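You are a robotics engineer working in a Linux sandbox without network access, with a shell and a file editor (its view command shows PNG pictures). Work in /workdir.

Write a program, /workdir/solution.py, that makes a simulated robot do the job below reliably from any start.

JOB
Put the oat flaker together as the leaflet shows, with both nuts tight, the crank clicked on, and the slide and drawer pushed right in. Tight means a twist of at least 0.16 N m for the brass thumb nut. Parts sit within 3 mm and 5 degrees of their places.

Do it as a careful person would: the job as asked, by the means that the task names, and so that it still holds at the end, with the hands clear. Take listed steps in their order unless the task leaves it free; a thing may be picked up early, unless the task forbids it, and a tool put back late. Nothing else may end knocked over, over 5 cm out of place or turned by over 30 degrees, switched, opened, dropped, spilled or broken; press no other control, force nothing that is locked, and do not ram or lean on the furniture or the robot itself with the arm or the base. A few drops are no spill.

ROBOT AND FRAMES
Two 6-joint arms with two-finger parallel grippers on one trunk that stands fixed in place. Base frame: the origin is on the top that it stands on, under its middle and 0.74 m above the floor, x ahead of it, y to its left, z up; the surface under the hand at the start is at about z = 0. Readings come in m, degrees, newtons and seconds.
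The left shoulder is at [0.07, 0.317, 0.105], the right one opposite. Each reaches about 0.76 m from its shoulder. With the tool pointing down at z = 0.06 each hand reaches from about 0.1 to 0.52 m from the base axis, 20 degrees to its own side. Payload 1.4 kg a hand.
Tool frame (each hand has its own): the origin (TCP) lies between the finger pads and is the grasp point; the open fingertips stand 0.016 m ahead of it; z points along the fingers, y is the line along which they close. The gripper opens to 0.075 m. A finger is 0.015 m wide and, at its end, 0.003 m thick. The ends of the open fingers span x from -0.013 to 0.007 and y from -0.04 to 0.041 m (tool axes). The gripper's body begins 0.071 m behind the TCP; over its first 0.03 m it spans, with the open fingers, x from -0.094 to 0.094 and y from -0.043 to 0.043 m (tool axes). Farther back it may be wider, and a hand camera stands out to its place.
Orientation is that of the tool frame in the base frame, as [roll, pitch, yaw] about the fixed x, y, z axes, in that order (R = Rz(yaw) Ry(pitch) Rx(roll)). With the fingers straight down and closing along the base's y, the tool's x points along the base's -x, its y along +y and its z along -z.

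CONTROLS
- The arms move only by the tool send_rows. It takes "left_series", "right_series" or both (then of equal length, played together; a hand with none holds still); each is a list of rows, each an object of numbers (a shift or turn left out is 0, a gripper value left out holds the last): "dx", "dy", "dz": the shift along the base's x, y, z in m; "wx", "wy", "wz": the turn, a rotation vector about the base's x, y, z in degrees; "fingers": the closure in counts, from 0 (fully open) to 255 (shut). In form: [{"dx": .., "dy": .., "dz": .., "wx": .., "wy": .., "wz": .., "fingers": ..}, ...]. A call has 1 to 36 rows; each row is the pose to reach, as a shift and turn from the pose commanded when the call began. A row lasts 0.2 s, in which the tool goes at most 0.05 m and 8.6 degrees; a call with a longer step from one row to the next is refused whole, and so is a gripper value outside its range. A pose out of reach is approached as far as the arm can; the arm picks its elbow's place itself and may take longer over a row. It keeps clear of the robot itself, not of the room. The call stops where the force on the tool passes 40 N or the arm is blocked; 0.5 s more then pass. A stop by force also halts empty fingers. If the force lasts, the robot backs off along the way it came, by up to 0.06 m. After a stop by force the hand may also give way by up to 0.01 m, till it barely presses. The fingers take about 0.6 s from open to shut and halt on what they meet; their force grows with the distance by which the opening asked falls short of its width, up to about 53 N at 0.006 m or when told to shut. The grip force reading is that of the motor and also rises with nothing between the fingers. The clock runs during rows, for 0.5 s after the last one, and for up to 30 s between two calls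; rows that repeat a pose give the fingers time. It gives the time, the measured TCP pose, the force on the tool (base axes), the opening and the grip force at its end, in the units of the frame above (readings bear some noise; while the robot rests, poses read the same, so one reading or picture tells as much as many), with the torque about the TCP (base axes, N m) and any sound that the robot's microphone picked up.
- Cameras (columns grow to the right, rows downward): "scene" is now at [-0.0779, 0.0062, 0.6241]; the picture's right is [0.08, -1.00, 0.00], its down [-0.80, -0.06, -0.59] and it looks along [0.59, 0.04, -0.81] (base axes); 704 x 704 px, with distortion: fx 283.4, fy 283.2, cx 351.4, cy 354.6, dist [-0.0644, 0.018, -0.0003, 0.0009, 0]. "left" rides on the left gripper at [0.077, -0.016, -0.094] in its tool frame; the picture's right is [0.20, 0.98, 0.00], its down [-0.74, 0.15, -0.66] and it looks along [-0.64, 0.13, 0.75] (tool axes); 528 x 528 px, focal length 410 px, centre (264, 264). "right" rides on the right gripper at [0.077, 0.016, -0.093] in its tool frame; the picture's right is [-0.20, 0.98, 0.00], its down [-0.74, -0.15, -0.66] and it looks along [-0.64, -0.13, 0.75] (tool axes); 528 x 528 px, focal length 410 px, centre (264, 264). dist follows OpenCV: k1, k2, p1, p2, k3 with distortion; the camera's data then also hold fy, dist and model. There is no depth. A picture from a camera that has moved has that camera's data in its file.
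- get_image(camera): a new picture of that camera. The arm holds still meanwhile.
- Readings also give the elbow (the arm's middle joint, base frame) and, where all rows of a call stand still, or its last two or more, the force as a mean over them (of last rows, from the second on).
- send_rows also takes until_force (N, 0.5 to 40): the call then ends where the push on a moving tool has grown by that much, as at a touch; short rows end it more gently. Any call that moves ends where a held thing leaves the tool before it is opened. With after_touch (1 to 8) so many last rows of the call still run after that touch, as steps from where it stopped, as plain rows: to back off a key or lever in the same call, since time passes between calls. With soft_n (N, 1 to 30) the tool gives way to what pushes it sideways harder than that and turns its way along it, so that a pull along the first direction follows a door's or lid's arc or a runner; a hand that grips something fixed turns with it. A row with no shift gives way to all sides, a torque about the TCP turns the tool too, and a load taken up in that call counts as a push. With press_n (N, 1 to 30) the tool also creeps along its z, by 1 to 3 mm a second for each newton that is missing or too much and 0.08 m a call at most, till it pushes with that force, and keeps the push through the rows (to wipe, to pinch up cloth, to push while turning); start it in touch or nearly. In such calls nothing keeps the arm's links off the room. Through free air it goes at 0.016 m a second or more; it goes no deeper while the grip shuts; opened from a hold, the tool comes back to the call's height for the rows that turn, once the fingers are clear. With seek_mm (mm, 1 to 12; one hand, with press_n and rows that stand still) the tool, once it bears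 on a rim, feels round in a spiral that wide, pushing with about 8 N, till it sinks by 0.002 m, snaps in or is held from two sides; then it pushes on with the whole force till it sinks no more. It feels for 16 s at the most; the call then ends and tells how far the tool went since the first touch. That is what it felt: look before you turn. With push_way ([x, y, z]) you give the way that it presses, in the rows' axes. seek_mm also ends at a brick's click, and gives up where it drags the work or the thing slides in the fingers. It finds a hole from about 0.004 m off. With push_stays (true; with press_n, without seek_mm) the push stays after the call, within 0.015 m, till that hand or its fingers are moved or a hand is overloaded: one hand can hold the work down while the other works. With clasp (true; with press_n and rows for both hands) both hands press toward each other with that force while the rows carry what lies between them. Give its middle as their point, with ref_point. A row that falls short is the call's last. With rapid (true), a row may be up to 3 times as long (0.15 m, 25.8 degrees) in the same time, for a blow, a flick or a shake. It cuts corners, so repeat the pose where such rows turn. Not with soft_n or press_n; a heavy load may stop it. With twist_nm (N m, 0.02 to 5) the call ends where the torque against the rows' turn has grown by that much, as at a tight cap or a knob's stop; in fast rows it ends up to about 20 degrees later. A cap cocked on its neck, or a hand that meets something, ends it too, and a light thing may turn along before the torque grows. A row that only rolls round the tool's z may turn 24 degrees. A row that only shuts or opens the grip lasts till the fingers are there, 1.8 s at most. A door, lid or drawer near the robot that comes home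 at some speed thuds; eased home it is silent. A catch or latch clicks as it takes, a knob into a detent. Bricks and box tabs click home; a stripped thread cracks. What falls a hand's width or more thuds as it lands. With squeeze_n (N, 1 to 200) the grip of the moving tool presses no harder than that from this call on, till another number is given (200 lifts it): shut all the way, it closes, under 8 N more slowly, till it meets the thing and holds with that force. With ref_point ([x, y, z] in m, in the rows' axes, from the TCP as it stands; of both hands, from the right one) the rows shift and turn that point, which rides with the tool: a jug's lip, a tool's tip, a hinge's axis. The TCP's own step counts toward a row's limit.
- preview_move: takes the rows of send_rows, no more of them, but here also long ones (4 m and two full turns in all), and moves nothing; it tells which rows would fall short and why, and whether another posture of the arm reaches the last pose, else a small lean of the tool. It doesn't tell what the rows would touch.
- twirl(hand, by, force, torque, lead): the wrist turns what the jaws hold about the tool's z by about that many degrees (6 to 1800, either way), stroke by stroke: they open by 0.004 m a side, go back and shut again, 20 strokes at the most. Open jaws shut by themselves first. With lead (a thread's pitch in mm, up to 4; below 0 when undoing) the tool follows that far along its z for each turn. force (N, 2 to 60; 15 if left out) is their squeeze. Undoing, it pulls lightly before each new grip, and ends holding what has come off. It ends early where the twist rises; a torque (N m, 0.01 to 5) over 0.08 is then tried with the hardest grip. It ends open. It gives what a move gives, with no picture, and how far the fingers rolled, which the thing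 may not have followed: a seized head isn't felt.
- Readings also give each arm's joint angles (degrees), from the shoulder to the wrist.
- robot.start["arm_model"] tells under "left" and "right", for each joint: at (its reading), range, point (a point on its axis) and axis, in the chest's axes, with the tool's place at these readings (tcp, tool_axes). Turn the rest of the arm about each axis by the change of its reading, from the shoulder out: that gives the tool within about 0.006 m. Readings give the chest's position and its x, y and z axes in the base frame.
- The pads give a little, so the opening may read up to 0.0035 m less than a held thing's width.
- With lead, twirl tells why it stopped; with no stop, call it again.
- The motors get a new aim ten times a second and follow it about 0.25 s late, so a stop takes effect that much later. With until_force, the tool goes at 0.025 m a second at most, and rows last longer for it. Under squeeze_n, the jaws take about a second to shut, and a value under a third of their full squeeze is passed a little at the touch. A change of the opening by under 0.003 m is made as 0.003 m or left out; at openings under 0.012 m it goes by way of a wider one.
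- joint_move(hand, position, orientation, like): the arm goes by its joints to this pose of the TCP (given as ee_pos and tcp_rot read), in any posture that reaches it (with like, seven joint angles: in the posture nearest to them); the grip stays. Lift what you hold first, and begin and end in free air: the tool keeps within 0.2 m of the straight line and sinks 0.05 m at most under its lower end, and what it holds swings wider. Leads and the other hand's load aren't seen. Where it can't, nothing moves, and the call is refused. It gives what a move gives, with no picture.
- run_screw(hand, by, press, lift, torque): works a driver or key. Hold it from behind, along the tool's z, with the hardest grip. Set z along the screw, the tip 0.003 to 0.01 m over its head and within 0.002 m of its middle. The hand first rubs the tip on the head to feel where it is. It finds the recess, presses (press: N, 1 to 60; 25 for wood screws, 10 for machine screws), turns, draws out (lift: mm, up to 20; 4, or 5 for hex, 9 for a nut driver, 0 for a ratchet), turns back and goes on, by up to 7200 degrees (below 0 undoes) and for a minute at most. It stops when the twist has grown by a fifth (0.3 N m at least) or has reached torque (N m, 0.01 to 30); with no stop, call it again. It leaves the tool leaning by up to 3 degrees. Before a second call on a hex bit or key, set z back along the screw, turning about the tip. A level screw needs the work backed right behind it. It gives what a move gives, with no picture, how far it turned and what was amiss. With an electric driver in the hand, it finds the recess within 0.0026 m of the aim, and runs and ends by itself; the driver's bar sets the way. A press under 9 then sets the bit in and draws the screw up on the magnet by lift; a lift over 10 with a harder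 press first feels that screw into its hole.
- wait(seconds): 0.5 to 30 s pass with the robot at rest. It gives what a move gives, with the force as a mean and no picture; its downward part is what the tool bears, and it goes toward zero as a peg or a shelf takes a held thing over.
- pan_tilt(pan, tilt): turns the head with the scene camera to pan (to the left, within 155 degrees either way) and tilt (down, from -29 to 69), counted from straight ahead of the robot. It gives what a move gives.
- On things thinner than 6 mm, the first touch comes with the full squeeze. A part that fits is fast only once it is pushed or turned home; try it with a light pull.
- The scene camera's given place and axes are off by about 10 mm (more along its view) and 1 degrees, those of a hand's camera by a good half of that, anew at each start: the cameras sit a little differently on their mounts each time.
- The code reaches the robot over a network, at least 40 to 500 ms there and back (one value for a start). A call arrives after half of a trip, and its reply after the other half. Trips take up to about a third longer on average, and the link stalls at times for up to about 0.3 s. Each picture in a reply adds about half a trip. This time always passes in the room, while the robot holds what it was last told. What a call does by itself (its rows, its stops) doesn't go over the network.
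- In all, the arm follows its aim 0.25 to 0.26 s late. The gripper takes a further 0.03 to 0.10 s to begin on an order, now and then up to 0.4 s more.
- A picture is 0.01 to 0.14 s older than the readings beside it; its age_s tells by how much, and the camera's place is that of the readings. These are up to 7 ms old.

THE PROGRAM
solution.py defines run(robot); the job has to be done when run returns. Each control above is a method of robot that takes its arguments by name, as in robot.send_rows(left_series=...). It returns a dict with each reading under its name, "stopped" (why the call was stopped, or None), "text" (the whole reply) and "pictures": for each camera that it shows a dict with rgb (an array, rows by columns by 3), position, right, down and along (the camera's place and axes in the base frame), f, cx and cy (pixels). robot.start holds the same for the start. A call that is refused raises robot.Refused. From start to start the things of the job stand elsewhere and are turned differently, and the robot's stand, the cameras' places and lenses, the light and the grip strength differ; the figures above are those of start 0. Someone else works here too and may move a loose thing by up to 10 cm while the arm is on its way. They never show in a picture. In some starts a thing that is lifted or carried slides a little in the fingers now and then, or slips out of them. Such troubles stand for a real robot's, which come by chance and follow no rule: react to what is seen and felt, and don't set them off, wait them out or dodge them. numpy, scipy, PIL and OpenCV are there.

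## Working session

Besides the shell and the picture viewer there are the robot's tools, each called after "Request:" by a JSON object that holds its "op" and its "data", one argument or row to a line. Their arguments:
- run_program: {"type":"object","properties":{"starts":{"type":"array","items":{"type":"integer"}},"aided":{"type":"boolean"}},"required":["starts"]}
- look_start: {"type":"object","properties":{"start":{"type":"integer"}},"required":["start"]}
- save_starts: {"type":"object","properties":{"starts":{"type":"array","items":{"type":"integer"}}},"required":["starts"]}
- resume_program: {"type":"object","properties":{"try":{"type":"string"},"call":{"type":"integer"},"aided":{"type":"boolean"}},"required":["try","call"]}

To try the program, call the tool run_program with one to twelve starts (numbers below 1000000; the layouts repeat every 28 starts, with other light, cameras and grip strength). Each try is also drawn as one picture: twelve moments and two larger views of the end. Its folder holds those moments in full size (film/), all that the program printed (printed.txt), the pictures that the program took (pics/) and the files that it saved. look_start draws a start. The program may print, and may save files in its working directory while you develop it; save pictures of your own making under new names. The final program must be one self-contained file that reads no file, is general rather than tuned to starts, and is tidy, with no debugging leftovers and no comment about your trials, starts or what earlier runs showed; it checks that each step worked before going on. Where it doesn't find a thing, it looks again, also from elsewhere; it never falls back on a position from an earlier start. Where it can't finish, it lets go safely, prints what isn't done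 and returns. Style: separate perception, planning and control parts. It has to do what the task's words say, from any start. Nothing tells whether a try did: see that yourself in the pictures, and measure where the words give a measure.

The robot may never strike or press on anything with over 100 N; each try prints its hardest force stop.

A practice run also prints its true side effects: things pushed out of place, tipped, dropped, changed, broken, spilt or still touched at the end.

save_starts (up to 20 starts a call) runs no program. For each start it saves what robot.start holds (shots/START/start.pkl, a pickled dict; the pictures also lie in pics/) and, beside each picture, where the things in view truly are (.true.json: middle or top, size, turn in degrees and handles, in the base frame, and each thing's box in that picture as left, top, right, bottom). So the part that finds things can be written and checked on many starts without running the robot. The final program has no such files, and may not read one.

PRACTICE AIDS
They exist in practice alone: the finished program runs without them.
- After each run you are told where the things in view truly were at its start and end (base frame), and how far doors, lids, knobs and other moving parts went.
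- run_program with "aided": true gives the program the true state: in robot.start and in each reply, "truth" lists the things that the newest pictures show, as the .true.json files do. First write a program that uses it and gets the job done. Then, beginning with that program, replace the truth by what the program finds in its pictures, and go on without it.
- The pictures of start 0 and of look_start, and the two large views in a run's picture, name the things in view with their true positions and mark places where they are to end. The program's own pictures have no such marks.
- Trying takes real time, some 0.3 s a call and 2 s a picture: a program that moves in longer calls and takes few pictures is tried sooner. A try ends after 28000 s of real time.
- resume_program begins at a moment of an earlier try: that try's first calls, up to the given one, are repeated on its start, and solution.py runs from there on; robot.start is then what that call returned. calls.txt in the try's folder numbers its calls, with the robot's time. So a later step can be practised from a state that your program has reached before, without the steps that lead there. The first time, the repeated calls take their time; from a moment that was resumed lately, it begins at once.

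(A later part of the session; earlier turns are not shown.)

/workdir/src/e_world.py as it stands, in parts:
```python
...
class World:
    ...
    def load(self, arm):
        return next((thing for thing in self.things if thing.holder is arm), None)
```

```bash
cd /workdir; cat src/i_control.py src/j_skills.py
```

```text
# =====================================================================================
# Control: one arm, with its friction and its errors made up for
# =====================================================================================


class Trouble(Exception):
    """A step has failed; it may be worth trying again."""


class Arm:
    """Poses here are where the tool truly is, as far as the cameras have shown."""

    FRICTION = np.array([0.27, 0.33, 0.44, 0.38, 0.32, 0.26])
    BACKLASH = np.array([0.13, 0.02, 0.0, 0.0, 0.0, 0.02])
    STIFFNESS = np.array([80, 80, 80, 10, 10, 10.0])
    FULL_OPENING = 0.075

    def __init__(self, robot, side):
        self.robot, self.side = robot, side
        self.nominal = Kinematics(robot.start["arm_model"][side])
        self.kin = Kinematics(self.nominal.description, Kinematics.USUAL_ERRORS)
        self.heading, self.correction = np.zeros((2, 6))
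        self.weight, self.centre, self.refused = 0.0, np.zeros(3), []
        self.note(robot.start)
        self.nominal_camera = self.camera = inverse(self.read_pose) @ camera_pose(robot.start["pictures"][side])
        self.command, self.aim, self.adrift = self.read_pose, self.joints, True

    def note(self, reply):
        rotation = Rotation.from_euler("xyz", reply[self.side + "_tcp_rot"], degrees=True).as_matrix()
        self.read_pose = pose(reply[self.side + "_ee_pos"], rotation)
        self.force = np.array(reply[self.side + "_ft_force"])
        self.torque = np.array(reply[self.side + "_wrist_torque"])
        self.opening, self.reply = reply[self.side + "_width"], reply

    @property
    def joints(self):
        return self.nominal.solve(self.read_pose)[0][0] - self.BACKLASH * self.heading

    @property
    def pose(self):
        return displaced(self.kin.tool_pose(self.joints), self.correction)

    @property
    def goal(self):
        """The pose that the arm was last sent to."""
        return displaced(self.kin.tool_pose(self.aim), self.correction)

    @property
    def twist(self):
        """The torque that holds back the tool's roll, from how far that joint trails its command."""
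        return self.STIFFNESS[5] * np.radians(self.aim[5] - self.joints[5]) * self.heading[5]

    def spheres(self, opening=None):
        opening = self.opening if opening is None else min(opening, self.FULL_OPENING)
        return hand_spheres(int(round(opening / MM)), int(self.nominal_camera[1, 3] / MM))

    def joints_for(self, poses):
        joints, slack = self.kin.solve([displaced(T, -self.correction) for T in poses])
        if slack.min() < -1:
            raise Trouble("the %s arm cannot reach" % self.side)
        return joints

    def bracing(self, joints, force, point):
        """By how much the joints' commands must lead for a point of the tool to push with a force."""
        places = self.kin.chain(joints + np.vstack([np.zeros(6), 0.01 * np.eye(6)]))[0] @ np.r_[point, 1]
        levers = (places[1:, :3] - places[0, :3]) / np.radians(0.01)
        return np.degrees(levers @ force / self.STIFFNESS)

    def _commands(self, joints, leads):
        """The poses to send, and for each the row of joints that it belongs to."""
        ahead = []
        for q, lead in zip(joints, leads):
            self.heading = np.clip(self.heading + (q - self.aim) / 0.12, -1, 1)
            self.aim = q
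            ahead.append(q + self.FRICTION * self.heading + lead)
        commands = [(self.command, 0)]
        for k, T in enumerate(self.nominal.chain(ahead)[0]):
            commands += [(step, k) for step in between(commands[-1][0], T, 0.049, 8.4)]
        return commands[1:]

    def play(self, joints, opening=None, forces=None, point=(0, 0, 0), **options):
        """Leads the arm through rows of joints, pushing with the forces; gives the reason if it was stopped."""
        leads = np.zeros((len(joints), 6))
        if forces is not None:
            leads += [self.bracing(q, f, point) for q, f in zip(joints, np.broadcast_to(forces, (len(joints), 3)))]
        if self.weight:
            leads += [self.bracing(q, self.weight * Z, self.centre) for q in joints]
        grips = [{} if width is None else {"fingers": float(np.clip(255 * (1 - width / self.FULL_OPENING), 0, 255))}
                 for width in np.broadcast_to(opening, len(joints))]
        commands = self._commands(joints, leads)
        for first in range(0, len(commands), 36):
            part = commands[first:first + 36]
            rows = [dict(zip(("dx", "dy", "dz", "wx", "wy", "wz"), map(float, difference(self.command, T))), **grips[k])
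                    for T, k in part]
            self.note(self.robot.send_rows(**{self.side + "_series": rows}, **options))
            self.command = part[-1][0]
            short = self.reply.get(self.side + " hand out of reach, approached as far as the arm can")
            if short:
                self.refused.append(self.goal)
            if self.reply["stopped"] or short:
                self.take_reading_as_command()
                self.adrift = True
                return self.reply["stopped"] or short
        return None

    def take_reading_as_command(self):
        self.heading = np.zeros(6)
        self.command, self.aim = self.read_pose, self.joints

    def anchor(self):
        """In free air, names the commanded pose outright, since a stopped call leaves it in doubt."""
        angles = Rotation.from_matrix(self.command[:3, :3]).as_euler("xyz", degrees=True)
        try:
            self.note(self.robot.joint_move(hand=self.side, position=self.command[:3, 3].tolist(), orientation=angles.tolist(),
                                            like=list(self.reply[self.side + "_joint angles"])))
            self.adrift = False
        except self.robot.Refused:
            pass

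    def through(self, poses, **options):
        return self.play(self.joints_for(poses), **options)

    def line(self, T, step=0.02, **options):
        return self.through(between(self.goal, T, step, 300 * step), **options)

    def fingers(self, opening, **options):
        return self.play([self.aim], opening, **options)

    def settle(self, T, **options):
        """Moves straight to a pose, slowly at the end so that the joints do not overshoot."""
        step = difference(T, self.goal)
        length = max(norm(step[:3]), norm(step[3:]) / 400, 1e-6)
        left = [d for d in (0.0, 0.002, 0.005, 0.01, 0.018, *np.arange(0.03, length, 0.02)) if d < length]
        return self.through([displaced(T, step * d / length) for d in left[::-1]], **options)
# =====================================================================================
# Control: travelling and looking
# =====================================================================================


ASIDE, BEHIND = (85, -5, 85, 60, 90, 0), (135, 20, 60, 80, 90, 0)


class Motion:
    """Takes the arms through free air."""

    def __init__(self, robot):
        self.robot = robot
        self.left, self.right = self.arms = Arm(robot, "left"), Arm(robot, "right")
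        self.world = World(self.arms)
        self.margin, self.busy = 0.04, set()

    @staticmethod
    def must(stopped):
        if stopped:
            raise Trouble("an arm was stopped: " + stopped)

    def carried_spheres(self, arm, opening=None):
        spheres, load = arm.spheres(max(arm.opening, opening or 0)), self.world.load(arm)
        spheres = spheres[(spheres[:, 3] > 0.0055) | (spheres[:, 2] > 0.012) | (np.abs(spheres[:, 2]) < 0.003)]
        if load is None:
            return spheres
        return np.vstack([spheres, np.c_[apply(load.grip, load.shape.spheres[:, :3]), load.shape.spheres[:, 3]]])

    def path(self, arm, joints, opening=None):
        planner = PathPlanner(Space(self.world, arm), self.carried_spheres(arm, opening))
        for margin in (self.margin, self.margin / 2):
            rows = planner.path(arm.aim, joints, margin)
            if rows is not None:
                return paced(arm.kin, rows, planner.room(rows))
        return None

    def travel_joints(self, arm, joints, opening=None):
        rows = self.path(arm, joints, opening)
        if rows is None:
            raise Trouble("no free way for the %s arm" % arm.side)
        self.must(arm.play(rows, opening))
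        if arm.adrift:
            arm.anchor()

    def travel(self, arm, T, opening=None):
        """Takes a hand to a pose; the other arm makes room unless it has a part to play."""
        other = self.world.other(arm)
        if other not in self.busy:
            self.park(other)
        if norm(difference(arm.goal, T) * [1, 1, 1, 0.003, 0.003, 0.003]) > 0.12:
            arm.correction = np.zeros(6)
        self.travel_joints(arm, arm.joints_for([T])[0], opening)

    def park(self, arm, postures=(ASIDE, BEHIND)):
        """Folds an arm away into the first of the postures, unless it is in one of them."""
        postures = [np.array(posture, float) * [1 if arm is self.left else -1, 1, 1, 1, 1, 1] for posture in postures]
        if all(np.abs(arm.aim - joints).max() > 3 for joints in postures):
            arm.correction = np.zeros(6)
            self.travel_joints(arm, postures[0])

    def rise(self):
        """Draws both hands up and back from where they begin, before anything is known of the table."""
        for arm in self.arms:
            arm.play(np.linspace(arm.aim, np.r_[arm.aim[0], ASIDE[1:]], 12)[1:], Arm.FULL_OPENING)
            self.park(arm, [BEHIND])

    def nearer_arms(self, point):
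        return sorted(self.arms, key=lambda arm: norm(arm.kin.mount[:3, 3] - point))


class Looking(Motion):
    """Brings the cameras to bear on things."""

    def __init__(self, robot):
        super().__init__(robot)
        self.cameras = Cameras(robot, self.world)

    def look(self, arm, target, distance, elevation, azimuth=None, skip=()):
        """A picture of the target by a hand's camera, or None if that hand has no view of it."""
        opening = None if self.world.load(arm) else Arm.FULL_OPENING
        for T in viewpoints(self.world, arm, target, distance, elevation, azimuth, self.margin, skip):
            try:
                self.travel(arm, T, opening)
            except Trouble:
                continue
            return self.cameras.of_hand(arm)
        return None

    def overview(self, pan=0):
        for arm in self.arms:
            self.park(arm, [BEHIND])
        return self.cameras.of_head(pan)

    def survey(self):
        """Finds out what stands where, and how the arms and the cameras differ from their readings."""
        self.rise()
        for pan in (0, 25, -25):
            picture = self.overview(pan)
            Stocktaking(self.world, picture).find_all()
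            if all(self.world.named(kind.name) for kind in KINDS.values()):
                break
        if not self.world.named("frame"):
            raise Trouble("the frame is not to be seen")
        self.world.frame = self.world.named("frame")[0]
        self.world.things.append(obstacle(shift(self.world.table[1, 0]), (40, 100), (-900, 900), (0, 900)))
        self.calibrate()
        self.cameras.align_head(picture)

    def calibrate(self):
        """Looks at the frame from several sides with each hand, to learn where the hands truly are."""
        calibration, frame = Calibration(self.world), self.world.frame
        for arm, side in zip(self.arms, BOTH):
            self.margin, mounted = 0.045, 0.0
            for distance, elevation, azimuth in ((0.26, 35, 45), (0.2, 25, 80), (0.2, 55, 120), (0.2, 15, 15),
                                                 (0.3, 55, 70), (0.17, 25, 45), (0.2, 50, 0)):
                picture = self.look(arm, apply(frame.place, [0, 0, 0.09]), distance, elevation, -side * azimuth, [frame])
                if picture is None:
                    continue
                if mounted < 0.85:
                    mounted, arm.camera = max((mounted, arm.camera), camera_on_hand(arm, picture), key=lambda p: p[0])
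                    picture = self.cameras.of_hand(arm)
                spreads = np.array([0.008] * 3 + [2.5] * 3)
                support, T = find_anyhow(picture, FRAME, inverse(picture.pose) @ frame.place, spreads, 90)
                if support > 0.55:
                    calibration.add(arm, T)
                    self.margin = 0.035
            if len(calibration.sightings[arm]) < 3:
                raise Trouble("the %s hand cannot make out the frame" % arm.side)
        self.margin = 0.02

    def locate(self, thing, reach=0.03):
        """Looks at a loose thing from nearby, and fixes its pose and those of its neighbours."""
        for arm in self.nearer_arms(thing.middle):
            picture = self.look(arm, thing.middle, 0.14 + 1.5 * thing.shape.radius, 50, skip=[thing])
            if picture is None:
                continue
            found = find_on_table(self.world, picture, thing, thing.kind.yaws(thing.place, 7.5), reach)
            if found: show(found, "locate " + thing.kind.name)  #D
            if found and found.support[thing] > 0.5:
                found.accept()
                self.refresh_near(picture, thing)
                return True
        return False

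    def refresh_near(self, picture, thing):
        for other in self.world.things:
            loose = other.kind.name in KINDS and other is not self.world.frame and not other.fitted and not other.holder
            if loose and other is not thing and norm(other.middle - thing.middle) < other.shape.radius + 0.15:
                found = Adjustment(self.world, [picture], {other: ON_TABLE}, reaches=(24, 10, 5, 3, 2, 2))
                if found.support[other] > 0.55 and found.count[other] > 40:
                    other.place = found.poses[other]

    def search(self, kind, last_seen=None):
        """Looks for a missing thing: where it was last seen, from the head, and behind what stands tall."""
        count = len(self.world.named(kind.name))

        def found_in(picture):
            if picture is not None:
                Stocktaking(self.world, picture).find([kind], tumbled=True, least=0.9)
            return len(self.world.named(kind.name)) > count

        def found_near(spot):
            return any(found_in(self.look(arm, spot * [1, 1, 0] + 0.02 * Z, 0.28, 65)) for arm in self.nearer_arms(spot))

        picture = self.overview()
        if found_in(picture) or last_seen is not None and found_near(last_seen):
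            return True
        tall = [thing for thing in self.world.things if thing.kind.name in KINDS and 0.04 < thing.top < 0.26]
        tops = [thing.middle * [1, 1, 0] + Z * thing.top for thing in sorted(tall, key=lambda each: -each.top)]
        return any(found_near(picture.on_table(picture.project(apply(inverse(picture.pose), top)))) for top in tops)

    def sight(self, thing, anchored=True):
        """Fixes where a held thing is in the hand and, near the flaker, where the hand is."""
        anchors = [self.world.frame] if anchored else []
        seen = find_in_hand(self.world, [self.cameras.of_hand(thing.holder)], thing, anchors)
        show(seen, "sight")  #D
        return seen.support[thing]
```

```bash
cd /workdir; cat src/k_handling.py src/l_fastening.py dev/harness.py dev/main1.py dev/ov.py dev/logs.py dev/feas.py dev/why.py
```

```text
# =====================================================================================
# Control: picking up, putting down and putting in
# =====================================================================================


class Handling(Looking):
    """What the two arms can do with one part at a time."""

    def pick(self, thing, move):
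        arm, kind = move.arm, thing.kind
        grasp, width = kind.grasps[move.grasp], kind.widths[move.grasp]
        self.travel(arm, pose(move.source.way) @ thing.pose @ grasp, width + 2 * move.source.gap)
        found = Adjustment(self.world, [self.cameras.of_hand(arm)], {thing: ON_TABLE}, reaches=(24, 10, 5, 3, 2, 2))
        show(found, "before grasp")  #D
        if found.support[thing] < 0.4:
            raise Trouble("the %s is no longer where it lay" % kind.name)
        found.accept()
        arm.settle(thing.pose @ grasp)
        arm.fingers(0, squeeze_n=50)
        miss = difference(np.eye(4), inverse(arm.pose) @ thing.pose @ grasp)
        log("closed", arm.opening * 1e3, width * 1e3, miss * U, arm.force)  #D
        if not -0.004 < arm.opening - width < 0.003:
            self.withdraw(arm, move.source)
            raise Trouble("the fingers missed the %s" % kind.name)
        thing.holder = arm
        thing.grip = thing.grasped = displaced(np.eye(4), miss * [1, 0, 1, 0, 1, 0]) @ inverse(grasp)
        self.lead(thing, between(thing.pose, pose(move.source.way) @ thing.pose, 0.012))
        log("lifted", (arm.joints - arm.aim + arm.FRICTION * 0), arm.bracing(arm.aim, -Z, apply(thing.grip, thing.shape.middle)), arm.force)  #D
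        self.sight(thing, anchored=False)

    def withdraw(self, arm, stop):
        arm.fingers(arm.opening + 2 * stop.gap + 0.001)
        arm.line(pose(stop.way) @ arm.goal)

    def let_go(self, thing, stop):
        arm, thing.place, thing.holder = thing.holder, thing.pose, None
        self.withdraw(arm, stop)

    def put_down(self, thing, stop):
        arm = thing.holder
        self.travel(arm, stop.route[0] @ inverse(thing.grip))
        arm.line(lifted(stop.place, -0.002) @ inverse(thing.grip), step=0.01)
        self.let_go(thing, stop)
        thing.place = stop.place

    def fetch(self, thing, seats):
        """Takes a loose thing in a grasp that suits one of the seats; gives that seat."""
        for _ in range(5):
            if not self.locate(thing):
                self.world.lose(thing)
                raise Trouble("the %s is not where it lay" % thing.kind.name)
            moves = plan_moves(self.world, thing, seats)
            if moves is None:
                raise Trouble("no hand can take the %s to its place" % thing.kind.name)
            log("moves", thing.kind.name, thing.middle * 1e3, [(m.arm.side, m.grasp, (m.target.place @ thing.kind.grasps[m.grasp])[:3, 2], m.target.place[:2, 3] * 1e3) for m in moves])  #D
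            self.pick(thing, moves[0])
            if len(moves) == 1:
                return moves[0].target
            self.put_down(thing, moves[0].target)
        raise Trouble("the %s does not come to lie as needed" % thing.kind.name)

    def lead(self, thing, places, **options):
        """Leads a held thing through poses."""
        self.must(thing.holder.through([place @ inverse(thing.grip) for place in places], **options))

    def enter(self, thing, seat):
        """Gets a held part started in its seat, trying round about where it stays on the rim."""
        arm, random = thing.holder, np.random.default_rng(0)
        self.travel(arm, seat.route[0] @ inverse(thing.grip))
        self.sight(thing)
        for attempt in range(12):
            aside = pose(np.cross(seat.inward, random.normal(0, min(attempt, 5) * 0.0002, 3)))
            places = [aside @ seat.at(row) for row in seat.entry]
            arm.settle(places[0] @ inverse(thing.grip))
            self.sight(thing)
            log("hover", difference(places[0], thing.pose) * U)  #D
            self.lead(thing, places[1:])
            short = seat.out(thing.pose) - seat.out(places[-1])
            log("entered", attempt, "short %.1f" % (short * 1e3), difference(places[-1], thing.pose) * U, arm.force)  #D
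            if short < 0.4 * (seat.depth - seat.out(places[-1])):
                return
            self.lead(thing, [pose(-0.006 * seat.inward) @ places[-2], pose(-0.006 * seat.inward) @ places[0]])
        raise Trouble("the %s does not go in" % thing.kind.name)

    def sink(self, thing, seat):
        """Takes a part that has entered its seat as far as the hand goes along, rocking it where it sticks."""
        goal = seat.out(seat.place)
        self.lead(thing, between(seat.out_by(seat.out(thing.pose)), seat.out_by(goal - 0.002), 0.005))
        for rocking in (1.5, 3, 3, 4, 4, 4):
            log("sunk", rocking, "short %.1f" % ((seat.out(thing.pose) - goal) * 1e3), difference(seat.place, thing.pose) * U, thing.holder.force)  #D
            if seat.out(thing.pose) < goal + 0.0012:
                break
            deeper = seat.out_by(max(goal - 0.002, seat.out(thing.pose) - 0.008))
            self.lead(thing, [displaced(deeper, np.r_[0, 0, 0, sign * rocking * axis]) for axis in seat.axes.T for sign in BOTH]
                      + between(deeper, seat.out_by(max(goal - 0.002, seat.out(deeper) - 0.005)), 0.005))
        self.lead(thing, [seat.out_by(seat.out(thing.pose))])

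    def inspect(self, thing, seat, arm):
        found = find_in_seat(self.world, self.cameras.of_hand(arm), thing, seat)
        show(found, "inspect")  #D
        found.accept()
        log("error", thing.kind.name, difference(seat.home, thing.place) * U)  #D
        thing.place, thing.fitted = seat.home, True

    def recover(self):
        """After a failed step, sets down what the hands still hold and leaves them open in free air."""
        for arm in self.arms:
            thing = self.world.load(arm)
            if thing and arm.opening < 0.0015 + 0.3 * thing.kind.widths.min() or thing and "left the tool" in arm.reply["text"]:
                self.world.lose(thing)
                arm.fingers(0.01)
            elif thing:
                arm.line(lifted(arm.goal, 0.02))
                self.set_aside(thing)

    def set_aside(self, thing):
        arm = thing.holder
        grasping = Grasping(self.world, arm, thing)
        grasp = int(np.argmin(np.abs(thing.kind.grasps - inverse(thing.grip)).sum(axis=(1, 2))))
        for stop in sorted(table_halts(self.world, thing), key=lambda each: grasping.costs(each)[grasp]):
            grasping.check(stop, grasp)
            if np.isfinite(grasping.costs(stop)[grasp]):
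                return self.put_down(thing, stop)
        raise Trouble("there is no room to put the %s down" % thing.kind.name)

    def next_loose(self, name):
        if not self.world.loose(name) and not self.search(KINDS[name], self.world.last_seen.get(name)):
            raise Trouble("no %s is to be found" % name)
        return min(self.world.loose(name), key=lambda thing: norm(thing.middle - self.world.frame.middle))
# =====================================================================================
# Control: screwing and pushing home
# =====================================================================================


class Fastening(Handling):
    """What makes a part fast once it has been put in."""

    TIGHT = 0.33

    def start_thread(self, nut, seat):
        """Sets a held nut on its stud.  The thread has caught when a light pull leaves the nut there."""
        arm, random = nut.holder, np.random.default_rng(0)
        for attempt in range(10):
            aside = pose(np.cross(Z, random.normal(0, min(attempt, 5) * 0.0002, 3)))
            self.travel(arm, seat.route[0] @ inverse(nut.grip))
            self.sight(nut)
            places = [aside @ seat.at(row) for row in seat.entry]
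            arm.settle(places[0] @ inverse(nut.grip))
            self.sight(nut)
            log("hover", difference(places[0], nut.pose) * U)  #D
            self.lead(nut, places[1:] + places[-1:] + places[-2::-1])
            log("pulled", attempt, difference(seat.place, nut.pose) * U, arm.force)  #D
            if seat.out(nut.pose) < seat.depth:
                return self.lead(nut, [seat.place])
        raise Trouble("the nut does not catch on its thread")

    def screw_down(self, nut, seat):
        """Turns a nut down stroke by stroke, with a grip that slips before it could harm the thread."""
        arm, tools = turning_strokes(self.world, nut)
        if tools is None or len(tools) < 5:
            raise Trouble("no hand can turn the nut")
        log("strokes", arm.side, len(tools), tools[0][2, 2])  #D
        advance = THREAD_PITCH * MM * abs(wrap(yaw_of(tools[-1]) - yaw_of(tools[0]))) / 360
        self.travel(arm, lifted(nut.place @ tools[len(tools) // 2], 0.02), 0.034)
        show(Adjustment(self.world, [self.cameras.of_hand(arm)], {}, [self.world.frame]).accept(), "nut")
        poses = list(nut.place @ tools)
        back = poses[len(poses) // 2:0:-1]
        for _ in range(int(1.5 * THREAD_LENGTH * MM / advance)):
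            rows = [lifted(T, 0.004) for T in back] + [lifted(poses[0], 0.001), poses[0], poses[0]]
            self.must(arm.through(rows, opening=0.033, squeeze_n=200))
            self.must(arm.through(poses[:2], opening=0, squeeze_n=27))
            log("stroke", "%.2f" % arm.twist, arm.opening * 1e3, difference(poses[1], arm.pose) * U)  #D
            if not 0.02 < arm.opening < 0.026:
                raise Trouble("the fingers missed the nut")
            if arm.twist > 0.13 and self.tighten(arm, poses[1:]):
                nut.place = seat.home
                return self.withdraw(arm, seat)
            self.must(arm.through(poses[2:]))
            nut.place = lifted(nut.place, -min(advance, seat.out(nut.place)))
            poses = list(nut.place @ tools)
            back = poses[:0:-1]
        self.withdraw(arm, seat)
        raise Trouble("the nut does not get tight")

    def tighten(self, arm, poses):
        """Turns on in small steps with a hard grip; tells whether the nut took the full twist."""
        arm.fingers(0, squeeze_n=200)
        for T in [T for a, b in zip(poses[:4], poses[1:]) for T in between(a, b, 1, 2.1)]:
            self.must(arm.through([T]))
            log("tighten", "%.2f" % arm.twist, arm.torque[2])  #D
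            if arm.twist > self.TIGHT:
                self.must(arm.through([arm.pose]))
                return True
        return False
"""development only: loads src, logs, checkpoints, overlays"""
import os
os.environ['OMP_NUM_THREADS']=os.environ['OPENBLAS_NUM_THREADS']='1'
import glob, pickle, time, sys, json, traceback, io
for _f in sorted(glob.glob('/workdir/src/*.py')): exec(compile(open(_f).read(),_f,'exec'))
cv2.setNumThreads(1)
np.set_printoptions(precision=2,suppress=True,linewidth=170)
_log=open('log.txt','a',buffering=1); T0=time.time(); U=np.array([1e3,1e3,1e3,1,1,1])
class Spy:
    def __init__(s,robot,n=0): s._r=robot; s.start=robot.start; s.n=n; s.Refused=robot.Refused; s.t=0; s.last_truth=[]; s.keep(robot.start)
    def keep(s,r):
        s.t=r.get('t',s.t)
        if r.get('truth'): s.last_truth=r['truth']
    def __getattr__(s,name):
        f=getattr(s._r,name)
        def g(**k):
            r=f(**k); s.n+=1; s.keep(r); s.last=r
            extra={a:b for a,b in k.items() if 'series' not in a and a!='camera'}
            if r.get('stopped') or 'out of reach' in r.get('text','') or 'sound' in r.get('text','').lower() or VERBOSE and extra: log('  call',name,extra,'stopped:',r.get('stopped'),'|',' / '.join(l for l in r['text'].split('\n') if not l.startswith(('left_','right_','chest','head','t:','truth','left joints','right joints')))[:500])
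            return r
        return g
SPY=None; VERBOSE=False
def log(*a):
    print('[%d %.0fs r%.0f c%.0f]'%(SPY.n,SPY.t,time.time()-T0,time.process_time()) if SPY else '',*a,file=_log)
def overlay(items,size=None,gamma=0.75):
    pic=items[0][0]; pts=[pic.project(apply(T,sh.points[visible_edges(pic,sh,T,o)])) for _,sh,T,o in items]
    k=1.5; box=np.array([0,0,pic.size])
    if size and len(pts[0]):
        lo,hi=pts[0].min(0),pts[0].max(0); w=max((hi-lo).max()*1.5+30,160); box=np.array([*((lo+hi)/2-w/2),w]); k=size/w
    n=size or int(box[2]*k); M=np.array([[k,0,-box[0]*k],[0,k,-box[1]*k]])
    im=(255*(np.clip(cv2.warpAffine(pic.rgb,M,(n,n),flags=cv2.INTER_CUBIC),0,255)/255)**gamma).astype(np.uint8)
    for P,c in zip(pts,[(0,255,0),(0,255,255),(255,255,0),(255,0,255)]*9):
        for p in (P-box[:2])*k: cv2.circle(im,(int(p[0]*8),int(p[1]*8)),6,c,-1,cv2.LINE_AA,3)
    return im[::-1,::-1].copy() if pic.size==528 else im
def show(adj,name,size=None):
    items=adj.fit.items
    for i,pic in enumerate(dict.fromkeys(it[0] for it in items)):
        cv2.imwrite('o%04d_%s%s.jpg'%(SPY.n,name.replace(' ','_'),'_b'*i),overlay([it for it in items if it[0] is pic],size)[...,::-1])
    log('  fit',name,' '.join('%s %.2f/%d'%(t.kind.name,adj.support[t],adj.count[t]) for t in adj.things),'x',(adj.fit.x.reshape(-1,6)*U).round(1).tolist())
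class _P(pickle.Pickler):
    def persistent_id(s,o):
        if isinstance(o,Spy): return ('robot',)
        if isinstance(o,Kind) and KINDS.get(o.name) is o: return ('kind',o.name)
        if isinstance(o,Shape):
            for k in KINDS.values():
                if k.shape is o: return ('shape',k.name)
        if isinstance(o,type) and globals().get(o.__name__) is o and o.__module__ not in sys.builtin_module_names and o.__name__ in OWN: return ('class',o.__name__)
class _U(pickle.Unpickler):
    def persistent_load(s,p): return {'robot':lambda:SPY,'kind':lambda:KINDS[p[1]],'shape':lambda:KINDS[p[1]].shape,'class':lambda:globals()[p[1]]}[p[0]]()
import re
OWN={m for _f in glob.glob('/workdir/src/*.py') for m in re.findall(r'^class (\w+)',open(_f).read(),re.M)}
def checkpoint(job,name=''):
    with open('ck%04d.pkl'%SPY.n,'wb') as f: _P(f).dump(job)
    log('CHECKPOINT',name)
def restore(path,cls=None):
    SPY.n=int(path[-8:-4]); job=_U(open(path,'rb')).load()
    if cls: job.__class__=cls
    for a in job.arms: a.__dict__.setdefault('refused',[])
    return job
def keep(pic,name):
    if pic is not None: cv2.imwrite('o%04d_%s.jpg'%(SPY.n,name),(255*(pic.rgb[::-1,::-1,::-1]/255)**.7).astype(np.uint8),[1,97])
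def start_number(): return int(re.findall(r'start(\d+)',os.getcwd())[0])
def spy(robot):
    global SPY; SPY=Spy(robot); return SPY
NAMES={'bronze bush':'bush','long roller':'long roller','short roller':'short roller','clear guard':'guard','bearing clamp':'clamp','oat hopper':'hopper','feed slide':'slide','hopper lid':'lid','flake drawer':'drawer','brass thumb nut':'nut','flaker crank':'crank'}
def truth_in_frame(job,name):
    F=inverse(job.world.frame.place)
    return [((apply(F,t['centre'])*1e3).round(1).tolist(),round(t['yaw']),t['tilt']) for t in getattr(SPY,'last_truth',[]) if NAMES.get(t['name'])==name]
exec(open('/workdir/dev/harness.py').read())
def next_loose(s,name):
    if not s.world.loose(name): s.search(KINDS[name])
    return min(s.world.loose(name),key=lambda t:norm(t.middle-s.world.frame.middle))
def put_in(s,name,seats):
    th=next_loose(s,name); seat=s.fetch(th,seats); a=th.holder
    s.enter(th,seat); s.sink(th,seat); s.let_go(th,seat); s.inspect(th,seat,a); checkpoint(s,name)
def run(robot):
    robot=spy(robot); s=Handling(robot); w=s.world
    try:
        s.survey(); log('frame',w.frame.place[:2,3]*1e3,yaw_of(w.frame.place)); checkpoint(s,'calibrated'); F=w.frame.place
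        for end in BOTH:
            for side in BOTH: put_in(s,'bush',bush_seats(F,end,side))
        put_in(s,'short roller',roller_seats(F,1,KINDS['short roller']))
        put_in(s,'long roller',roller_seats(F,-1,KINDS['long roller']))
    except Exception: log(traceback.format_exc())
"""ov.py run cols size pattern... : sheet of overlays"""
import sys,glob,cv2,numpy as np,os
run=sys.argv[1]; D=sorted(glob.glob('/workdir/runs/*/'))[-1] if run=='-' else sorted(glob.glob(f'/workdir/runs/{run}*/'))[0]
cols,size=int(sys.argv[2]),int(sys.argv[3]); ims=[]
for p in sys.argv[4:]:
    p,*box=p.split(':')
    for f in sorted(glob.glob(D+p+'*.jpg')+glob.glob(D+p+'*.png')):
        im=cv2.imread(f)
        if f.endswith(('left.png','right.png')): im=im[::-1,::-1]
        if box: x,y,w=[int(float(v)*im.shape[0]) for v in box[0].split(',')]; im=im[y:y+w,x:x+w]
        im=cv2.resize(im,(size,size),interpolation=cv2.INTER_AREA if size<im.shape[0] else cv2.INTER_CUBIC); cv2.putText(im,os.path.basename(f)[:-4],(4,16),0,.5,(0,255,255),1); ims.append(im)
ims=ims[:24]
while len(ims)%cols: ims.append(np.zeros_like(ims[0]))
cv2.imwrite('/workdir/view/a.png',np.vstack([np.hstack(ims[i:i+cols]) for i in range(0,len(ims),cols)]))
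"""logs.py run regex [width]: matching log lines of all starts of a run"""
import sys,glob,re
run=sys.argv[1]
if run=='-': run=sorted(glob.glob('/workdir/runs/*/'))[-1].split('/')[-2][:3]
for D in sorted(glob.glob(f'/workdir/runs/{run}*/')):
    print('==',D.split('/')[-2])
    for l in open(D+'log.txt'):
        if re.search(sys.argv[2],l): print(re.sub(r' r\d+ c\d+\]',']',re.sub(r' +',' ',l.rstrip())).replace('array(','').replace('[ ','[')[:int(sys.argv[3]) if len(sys.argv)>3 else 150])
"""feas.py steps [starts]: plans every move offline from the true layout"""
import os; os.chdir('/tmp')
exec(open('/workdir/dev/harness.py').read())
class R: pass
FR=pickle.load(open('/workdir/dev/frames.pkl','rb'))
def layout(st):
    f=f'/workdir/dev/cache/lay{st}.pkl'; rb=R(); rb.start=pickle.load(open(f'/workdir/shots/{st}/start.pkl','rb')); s=Handling(rb); w=s.world
    if not os.path.exists(f):
        Stocktaking(w,s.cameras._with_hands(Picture(rb.start['pictures']['scene']))).find_all(); L=[(t.kind.name,t.place) for t in w.things if t.kind.name in ('leaflet','bowl')]
        seen=[]
        for j in glob.glob(f'/workdir/shots/{st}/pics/*.true.json'):
            seen+=[t for t in json.load(open(j))['things'] if t['name'] in NAMES and not any(t['centre']==u['centre'] for u in seen)]
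        for t in seen:
            k=KINDS[NAMES[t['name']]]; yaw=t['yaw']+90 if 'roller' not in k.name and k.name!='crank' else wrap(t['yaw'],180) if 'roller' in k.name else wrap(t['yaw'],90)
            T=k.at(np.array(t['centre']),yaw,k.lying[0]); T[2,3]+=t['centre'][2]-apply(T,k.shape.middle)[2]; L.append((k.name,T))
            for stand,mem in STANDS.items():
                if k.name==mem[0][0] and stand not in dict(L):
                    o=[u for u in seen if NAMES[u['name']]==mem[1][0] and u is not t]
                    if o: L.append((stand,flat_pose(*(np.add(t['centre'],o[0]['centre'])/2)[:2],yaw)))
        os.makedirs('/workdir/dev/cache',exist_ok=True); pickle.dump(L,open(f,'wb')); return layout(st)
    for n,T in pickle.load(open(f,'rb')): w.add(n,T)
    w.frame=w.add('frame',flat_pose(*FR[st][:2,3],yaw_of(FR[st]))); w.things.append(obstacle(shift(.74),(40,100),(-900,900),(0,900)))
    for a,sg in zip(s.arms,BOTH): a.read_pose=a.nominal.tool_pose(np.array(ASIDE)*[sg,1,1,1,1,1]); a.aim=a.joints
    return s
def steps(F):
    H=F@shift(z=GUARD_TOP*MM)
    return [('bush',bush_seats(F,e,d)) for e in BOTH for d in BOTH]+[(n,roller_seats(F,e,n)) for n,e in (('short roller',1),('long roller',-1))]+[('guard',guard_seats(F,e)) for e in BOTH]+[('clamp',clamp_seats(F,e)) for e in BOTH]+[('nut',nut_seats(F,e)) for e in BOTH]+[('crank',crank_seats(F)),('hopper',hopper_seats(F)),('slide',slide_seats(H)),('drawer',drawer_seats(F)),('lid',lid_seats(H))]
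if __name__=='__main__':
  sel=sys.argv[1].split(','); V=len(sys.argv)>2
  for st in map(int,sys.argv[2].split(',')) if V else range(28):
    s=layout(st); w=s.world; out=[]; t0=time.time()
    for name,seats in steps(w.frame.place):
        th=min(w.loose(name),key=lambda t:norm(t.middle-w.frame.middle)) if w.loose(name) else None
        if sel==['all'] or name.split()[-1] in sel:
            ms=plan_moves(w,th,seats) if th else None
            out.append(name[:2]+':'+('?' if th is None else 'XX' if ms is None else ''.join(m.arm.side[0] for m in ms)))
            if V and ms: print('  ',name,[(m.arm.side,((m.source.place@th.kind.grasps[m.grasp])[:3,2]).round(1).tolist(),((m.target.place@th.kind.grasps[m.grasp])[:3,2]).round(1).tolist()) for m in ms])
        th=th or w.add(name,seats[0].home); th.place,th.fitted=seats[0].home,True
    print(st,'y%+.2f'%w.frame.place[1,3],' '.join(out),'%.0fs'%(time.time()-t0),flush=True)
"""why.py start step: which grasps work at the source and at the seats"""
exec(open('/workdir/dev/feas.py').read().split("if __name__")[0])
s=layout(int(sys.argv[1])); w=s.world; nth=int(sys.argv[3]) if len(sys.argv)>3 else 0
for name,seats in steps(w.frame.place):
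    th=min(w.loose(name),key=lambda t:norm(t.middle-w.frame.middle)) if w.loose(name) else None
    if name.split()[-1]==sys.argv[2] and (nth:=nth-1)<0: break
    th=th or w.add(name,seats[0].home); th.place,th.fitted=seats[0].home,True
print(th.middle*1e3,w.frame.place[:2,3]*1e3)
for arm in w.arms:
    g=Grasping(w,arm,th)
    for stop in [table_stop(th,th.place)]+seats[:4]:
        c=g.costs(stop); ik=np.flatnonzero(np.isfinite(c)); n0=(arm.kin.solve(stop.place@th.kind.grasps)[1]>2.5).sum()
        for k in ik: g.check(stop,k)
        ok=np.flatnonzero(np.isfinite(c)); ok=ok[np.argsort(c[ok])]
        print(arm.side,type(stop).__name__,n0,len(ik),len(ok),[(int(k),round(c[k],1).item(),(stop.place@th.kind.grasps[k])[:3,2].round(1).tolist()) for k in ok[:4]])
if len(sys.argv)>4:
  arm=s.right if sys.argv[4]=='r' else s.left; g=Grasping(w,arm,th); stop=([table_stop(th,th.place)]+seats)[int(sys.argv[5])]; rows=[]
  for k in np.flatnonzero(np.isfinite(g.costs(stop))):
    G=th.kind.grasps[k]; out=[]
    for nm,T,wd in [('at',stop.place@G,2*stop.gap),('way',pose(stop.way)@stop.place@G,2*stop.gap)]+[('r%d'%i,P@G,0) for i,P in enumerate(stop.route)]:
        sp=arm.spheres(th.kind.widths[k]+wd); P=placed_points(T[None],sp)[0]
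        d=[((t.shape.distance(apply(inverse(t.pose),P))-sp[:,3]).min(),t.kind.name) for t in w.things if t is not th]+[(g.space.guard_room(T[None])[0],'guard!'),((P[:,2]-sp[:,3]).min(),'table'),(g.space.room(arm.kin.solve(T)[0],sp)[0]+1e-6,'all')]
        out.append((*min(d),nm))
    rows.append((min(out),k))
  for (d,n,nm),k in sorted(rows)[::-1][:8]: print(k,round(d*1e3,1),n,nm,(th.kind.grasps[k][:3,3]*1e3).round(),(stop.place@th.kind.grasps[k])[:3,2].round(1))
```

```bash
cd /workdir; ls view/ | head -40; ls runs/025_start16 | head -60; cat shots/16/pics/*scene*.true.json | python -c "
import json,sys
d=json.load(sys.stdin)
print(d.keys())
for t in d['things']: print({k:v for k,v in t.items() if k!='box'})" | cut -c1-260
```

```text
a.png
b.png
c.png
s0.png
starts0.png
starts1.png
starts2.png
starts3.png
calls.txt
ck0374.pkl
ck0478.pkl
film
film.png
log.txt
o0360_locate_nut.jpg
o0362_before_grasp.jpg
o0366_sight.jpg
o0368_sight.jpg
o0370_sight.jpg
o0376_nut.jpg
o0478_inspect.jpg
o0480_locate_crank.jpg
o0483_bore.jpg
o0486_axle.jpg
pics
printed.txt
solution.py
dict_keys(['time_s', 'things'])
{'name': 'bronze bush', 'centre': [0.162, 0.149, 0.011], 'size': [0.031, 0.022, 0.022], 'yaw': 32.0, 'tilt': 0, 'foot_top_z': [0.0, 0.022]}
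{'name': 'bronze bush', 'centre': [0.254, 0.206, 0.011], 'size': [0.031, 0.022, 0.022], 'yaw': -108.0, 'tilt': 0, 'foot_top_z': [0.0, 0.022]}
{'name': 'bronze bush', 'centre': [0.468, 0.038, 0.011], 'size': [0.031, 0.022, 0.022], 'yaw': 79.0, 'tilt': 0, 'foot_top_z': [0.0, 0.022]}
{'name': 'bronze bush', 'centre': [0.457, 0.405, 0.011], 'size': [0.031, 0.022, 0.022], 'yaw': -159.0, 'tilt': 0, 'foot_top_z': [0.0, 0.022]}
{'name': 'long roller', 'centre': [0.434, 0.17, 0.024], 'size': [0.03, 0.03, 0.172], 'yaw': -169.0, 'tilt': 90, 'foot_top_z': [0.006, 0.042]}
{'name': 'short roller', 'centre': [0.494, 0.188, 0.024], 'size': [0.03, 0.03, 0.16], 'yaw': 11.0, 'tilt': 90, 'foot_top_z': [0.006, 0.042]}
{'name': 'clear guard', 'centre': [0.354, 0.324, 0.035], 'size': [0.087, 0.004, 0.06], 'yaw': -90.0, 'tilt': 0, 'foot_top_z': [0.005, 0.065], 'handles': [[0.354, 0.324, 0.055]]}
{'name': 'bearing clamp', 'centre': [0.259, 0.35, 0.012], 'size': [0.024, 0.062, 0.024], 'yaw': 135.0, 'tilt': 0, 'foot_top_z': [0.0, 0.025]}
{'name': 'clear guard', 'centre': [0.402, 0.324, 0.035], 'size': [0.087, 0.004, 0.06], 'yaw': -90.0, 'tilt': 0, 'foot_top_z': [0.005, 0.065], 'handles': [[0.402, 0.324, 0.055]]}
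{'name': 'oat hopper', 'centre': [0.461, -0.175, 0.056], 'size': [0.12, 0.12, 0.112], 'yaw': -173.0, 'tilt': 0, 'foot_top_z': [0.0, 0.112], 'handles': [[0.454, -0.119, 0.105]]}
{'name': 'feed slide', 'centre': [0.321, -0.31, 0.009], 'size': [0.051, 0.094, 0.018], 'yaw': 51.0, 'tilt': 0, 'foot_top_z': [0.0, 0.018], 'handles': [[0.352, -0.334, 0.011]]}
{'name': 'hopper lid', 'centre': [0.563, -0.343, 0.02], 'size': [0.122, 0.122, 0.039], 'yaw': -79.0, 'tilt': 0, 'foot_top_z': [0.0, 0.039], 'handles': [[0.563, -0.343, 0.034]]}
{'name': 'flake drawer', 'centre': [0.283, -0.439, 0.029], 'size': [0.092, 0.12, 0.057], 'yaw': -98.0, 'tilt': 0, 'foot_top_z': [0.0, 0.057], 'handles': [[0.228, -0.431, 0.03]]}
{'name': 'brass thumb nut', 'centre': [0.191, -0.179, 0.008], 'size': [0.024, 0.023, 0.016], 'yaw': 128.0, 'tilt': 0, 'foot_top_z': [0.0, 0.016]}
{'name': 'brass thumb nut', 'centre': [0.164, -0.232, 0.008], 'size': [0.024, 0.023, 0.016], 'yaw': -99.0, 'tilt': 0, 'foot_top_z': [0.0, 0.016]}
{'name': 'flaker crank', 'centre': [0.307, -0.202, 0.01], 'size': [0.094, 0.02, 0.075], 'yaw': 3.0, 'tilt': 90, 'foot_top_z': [0.0, 0.02], 'handles': [[0.345, -0.21, 0.01]]}
```

```bash
cd /workdir; ls runs/005_start0/pics runs/006_start0 | head -70; python dev/ov.py 025 2 640 o0478 o0480 o0483 o0486
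```

```text
runs/005_start0/pics:
000_left.json
000_left.png
000_right.json
000_right.png
000_scene.json
000_scene.png
005_left.json
005_left.png
007_left.json
007_left.png
010_left.json
010_left.png
012_left.json
012_left.png
015_left.json
015_left.png
020_right.json
020_right.png

runs/006_start0:
calls.txt
film
film.png
pics
printed.txt
solution.py
v01_frame_left.pkl
v01_frame_left.png
v02_frame_left.pkl
v02_frame_left.png
v03_frame_left.pkl
v03_frame_left.png
v04_frame_left.pkl
v04_frame_left.png
v05_roller_left.pkl
v05_roller_left.png
v06_roller_left.pkl
v06_roller_left.png
v07_roller_left.pkl
v07_roller_left.png
v08_clamp_left.pkl
v08_clamp_left.png
v09_clamp_left.pkl
v09_clamp_left.png
v10_bush_left.pkl
v10_bush_left.png
v11_bush_left.pkl
v11_bush_left.png
v12_bush_left.pkl
v12_bush_left.png
v13_bush_left.pkl
v13_bush_left.png
v14_guard_left.pkl
v14_guard_left.png
v15_guard_left.pkl
v15_guard_left.png
v16_frame_right.pkl
v16_frame_right.png
v17_frame_right.pkl
v17_frame_right.png
v18_hopper_right.pkl
v18_hopper_right.png
v19_hopper_right.pkl
v19_hopper_right.png
v20_hopper_right.pkl
v20_hopper_right.png
v21_crank_right.pkl
v21_crank_right.png
v22_crank_right.pkl
```

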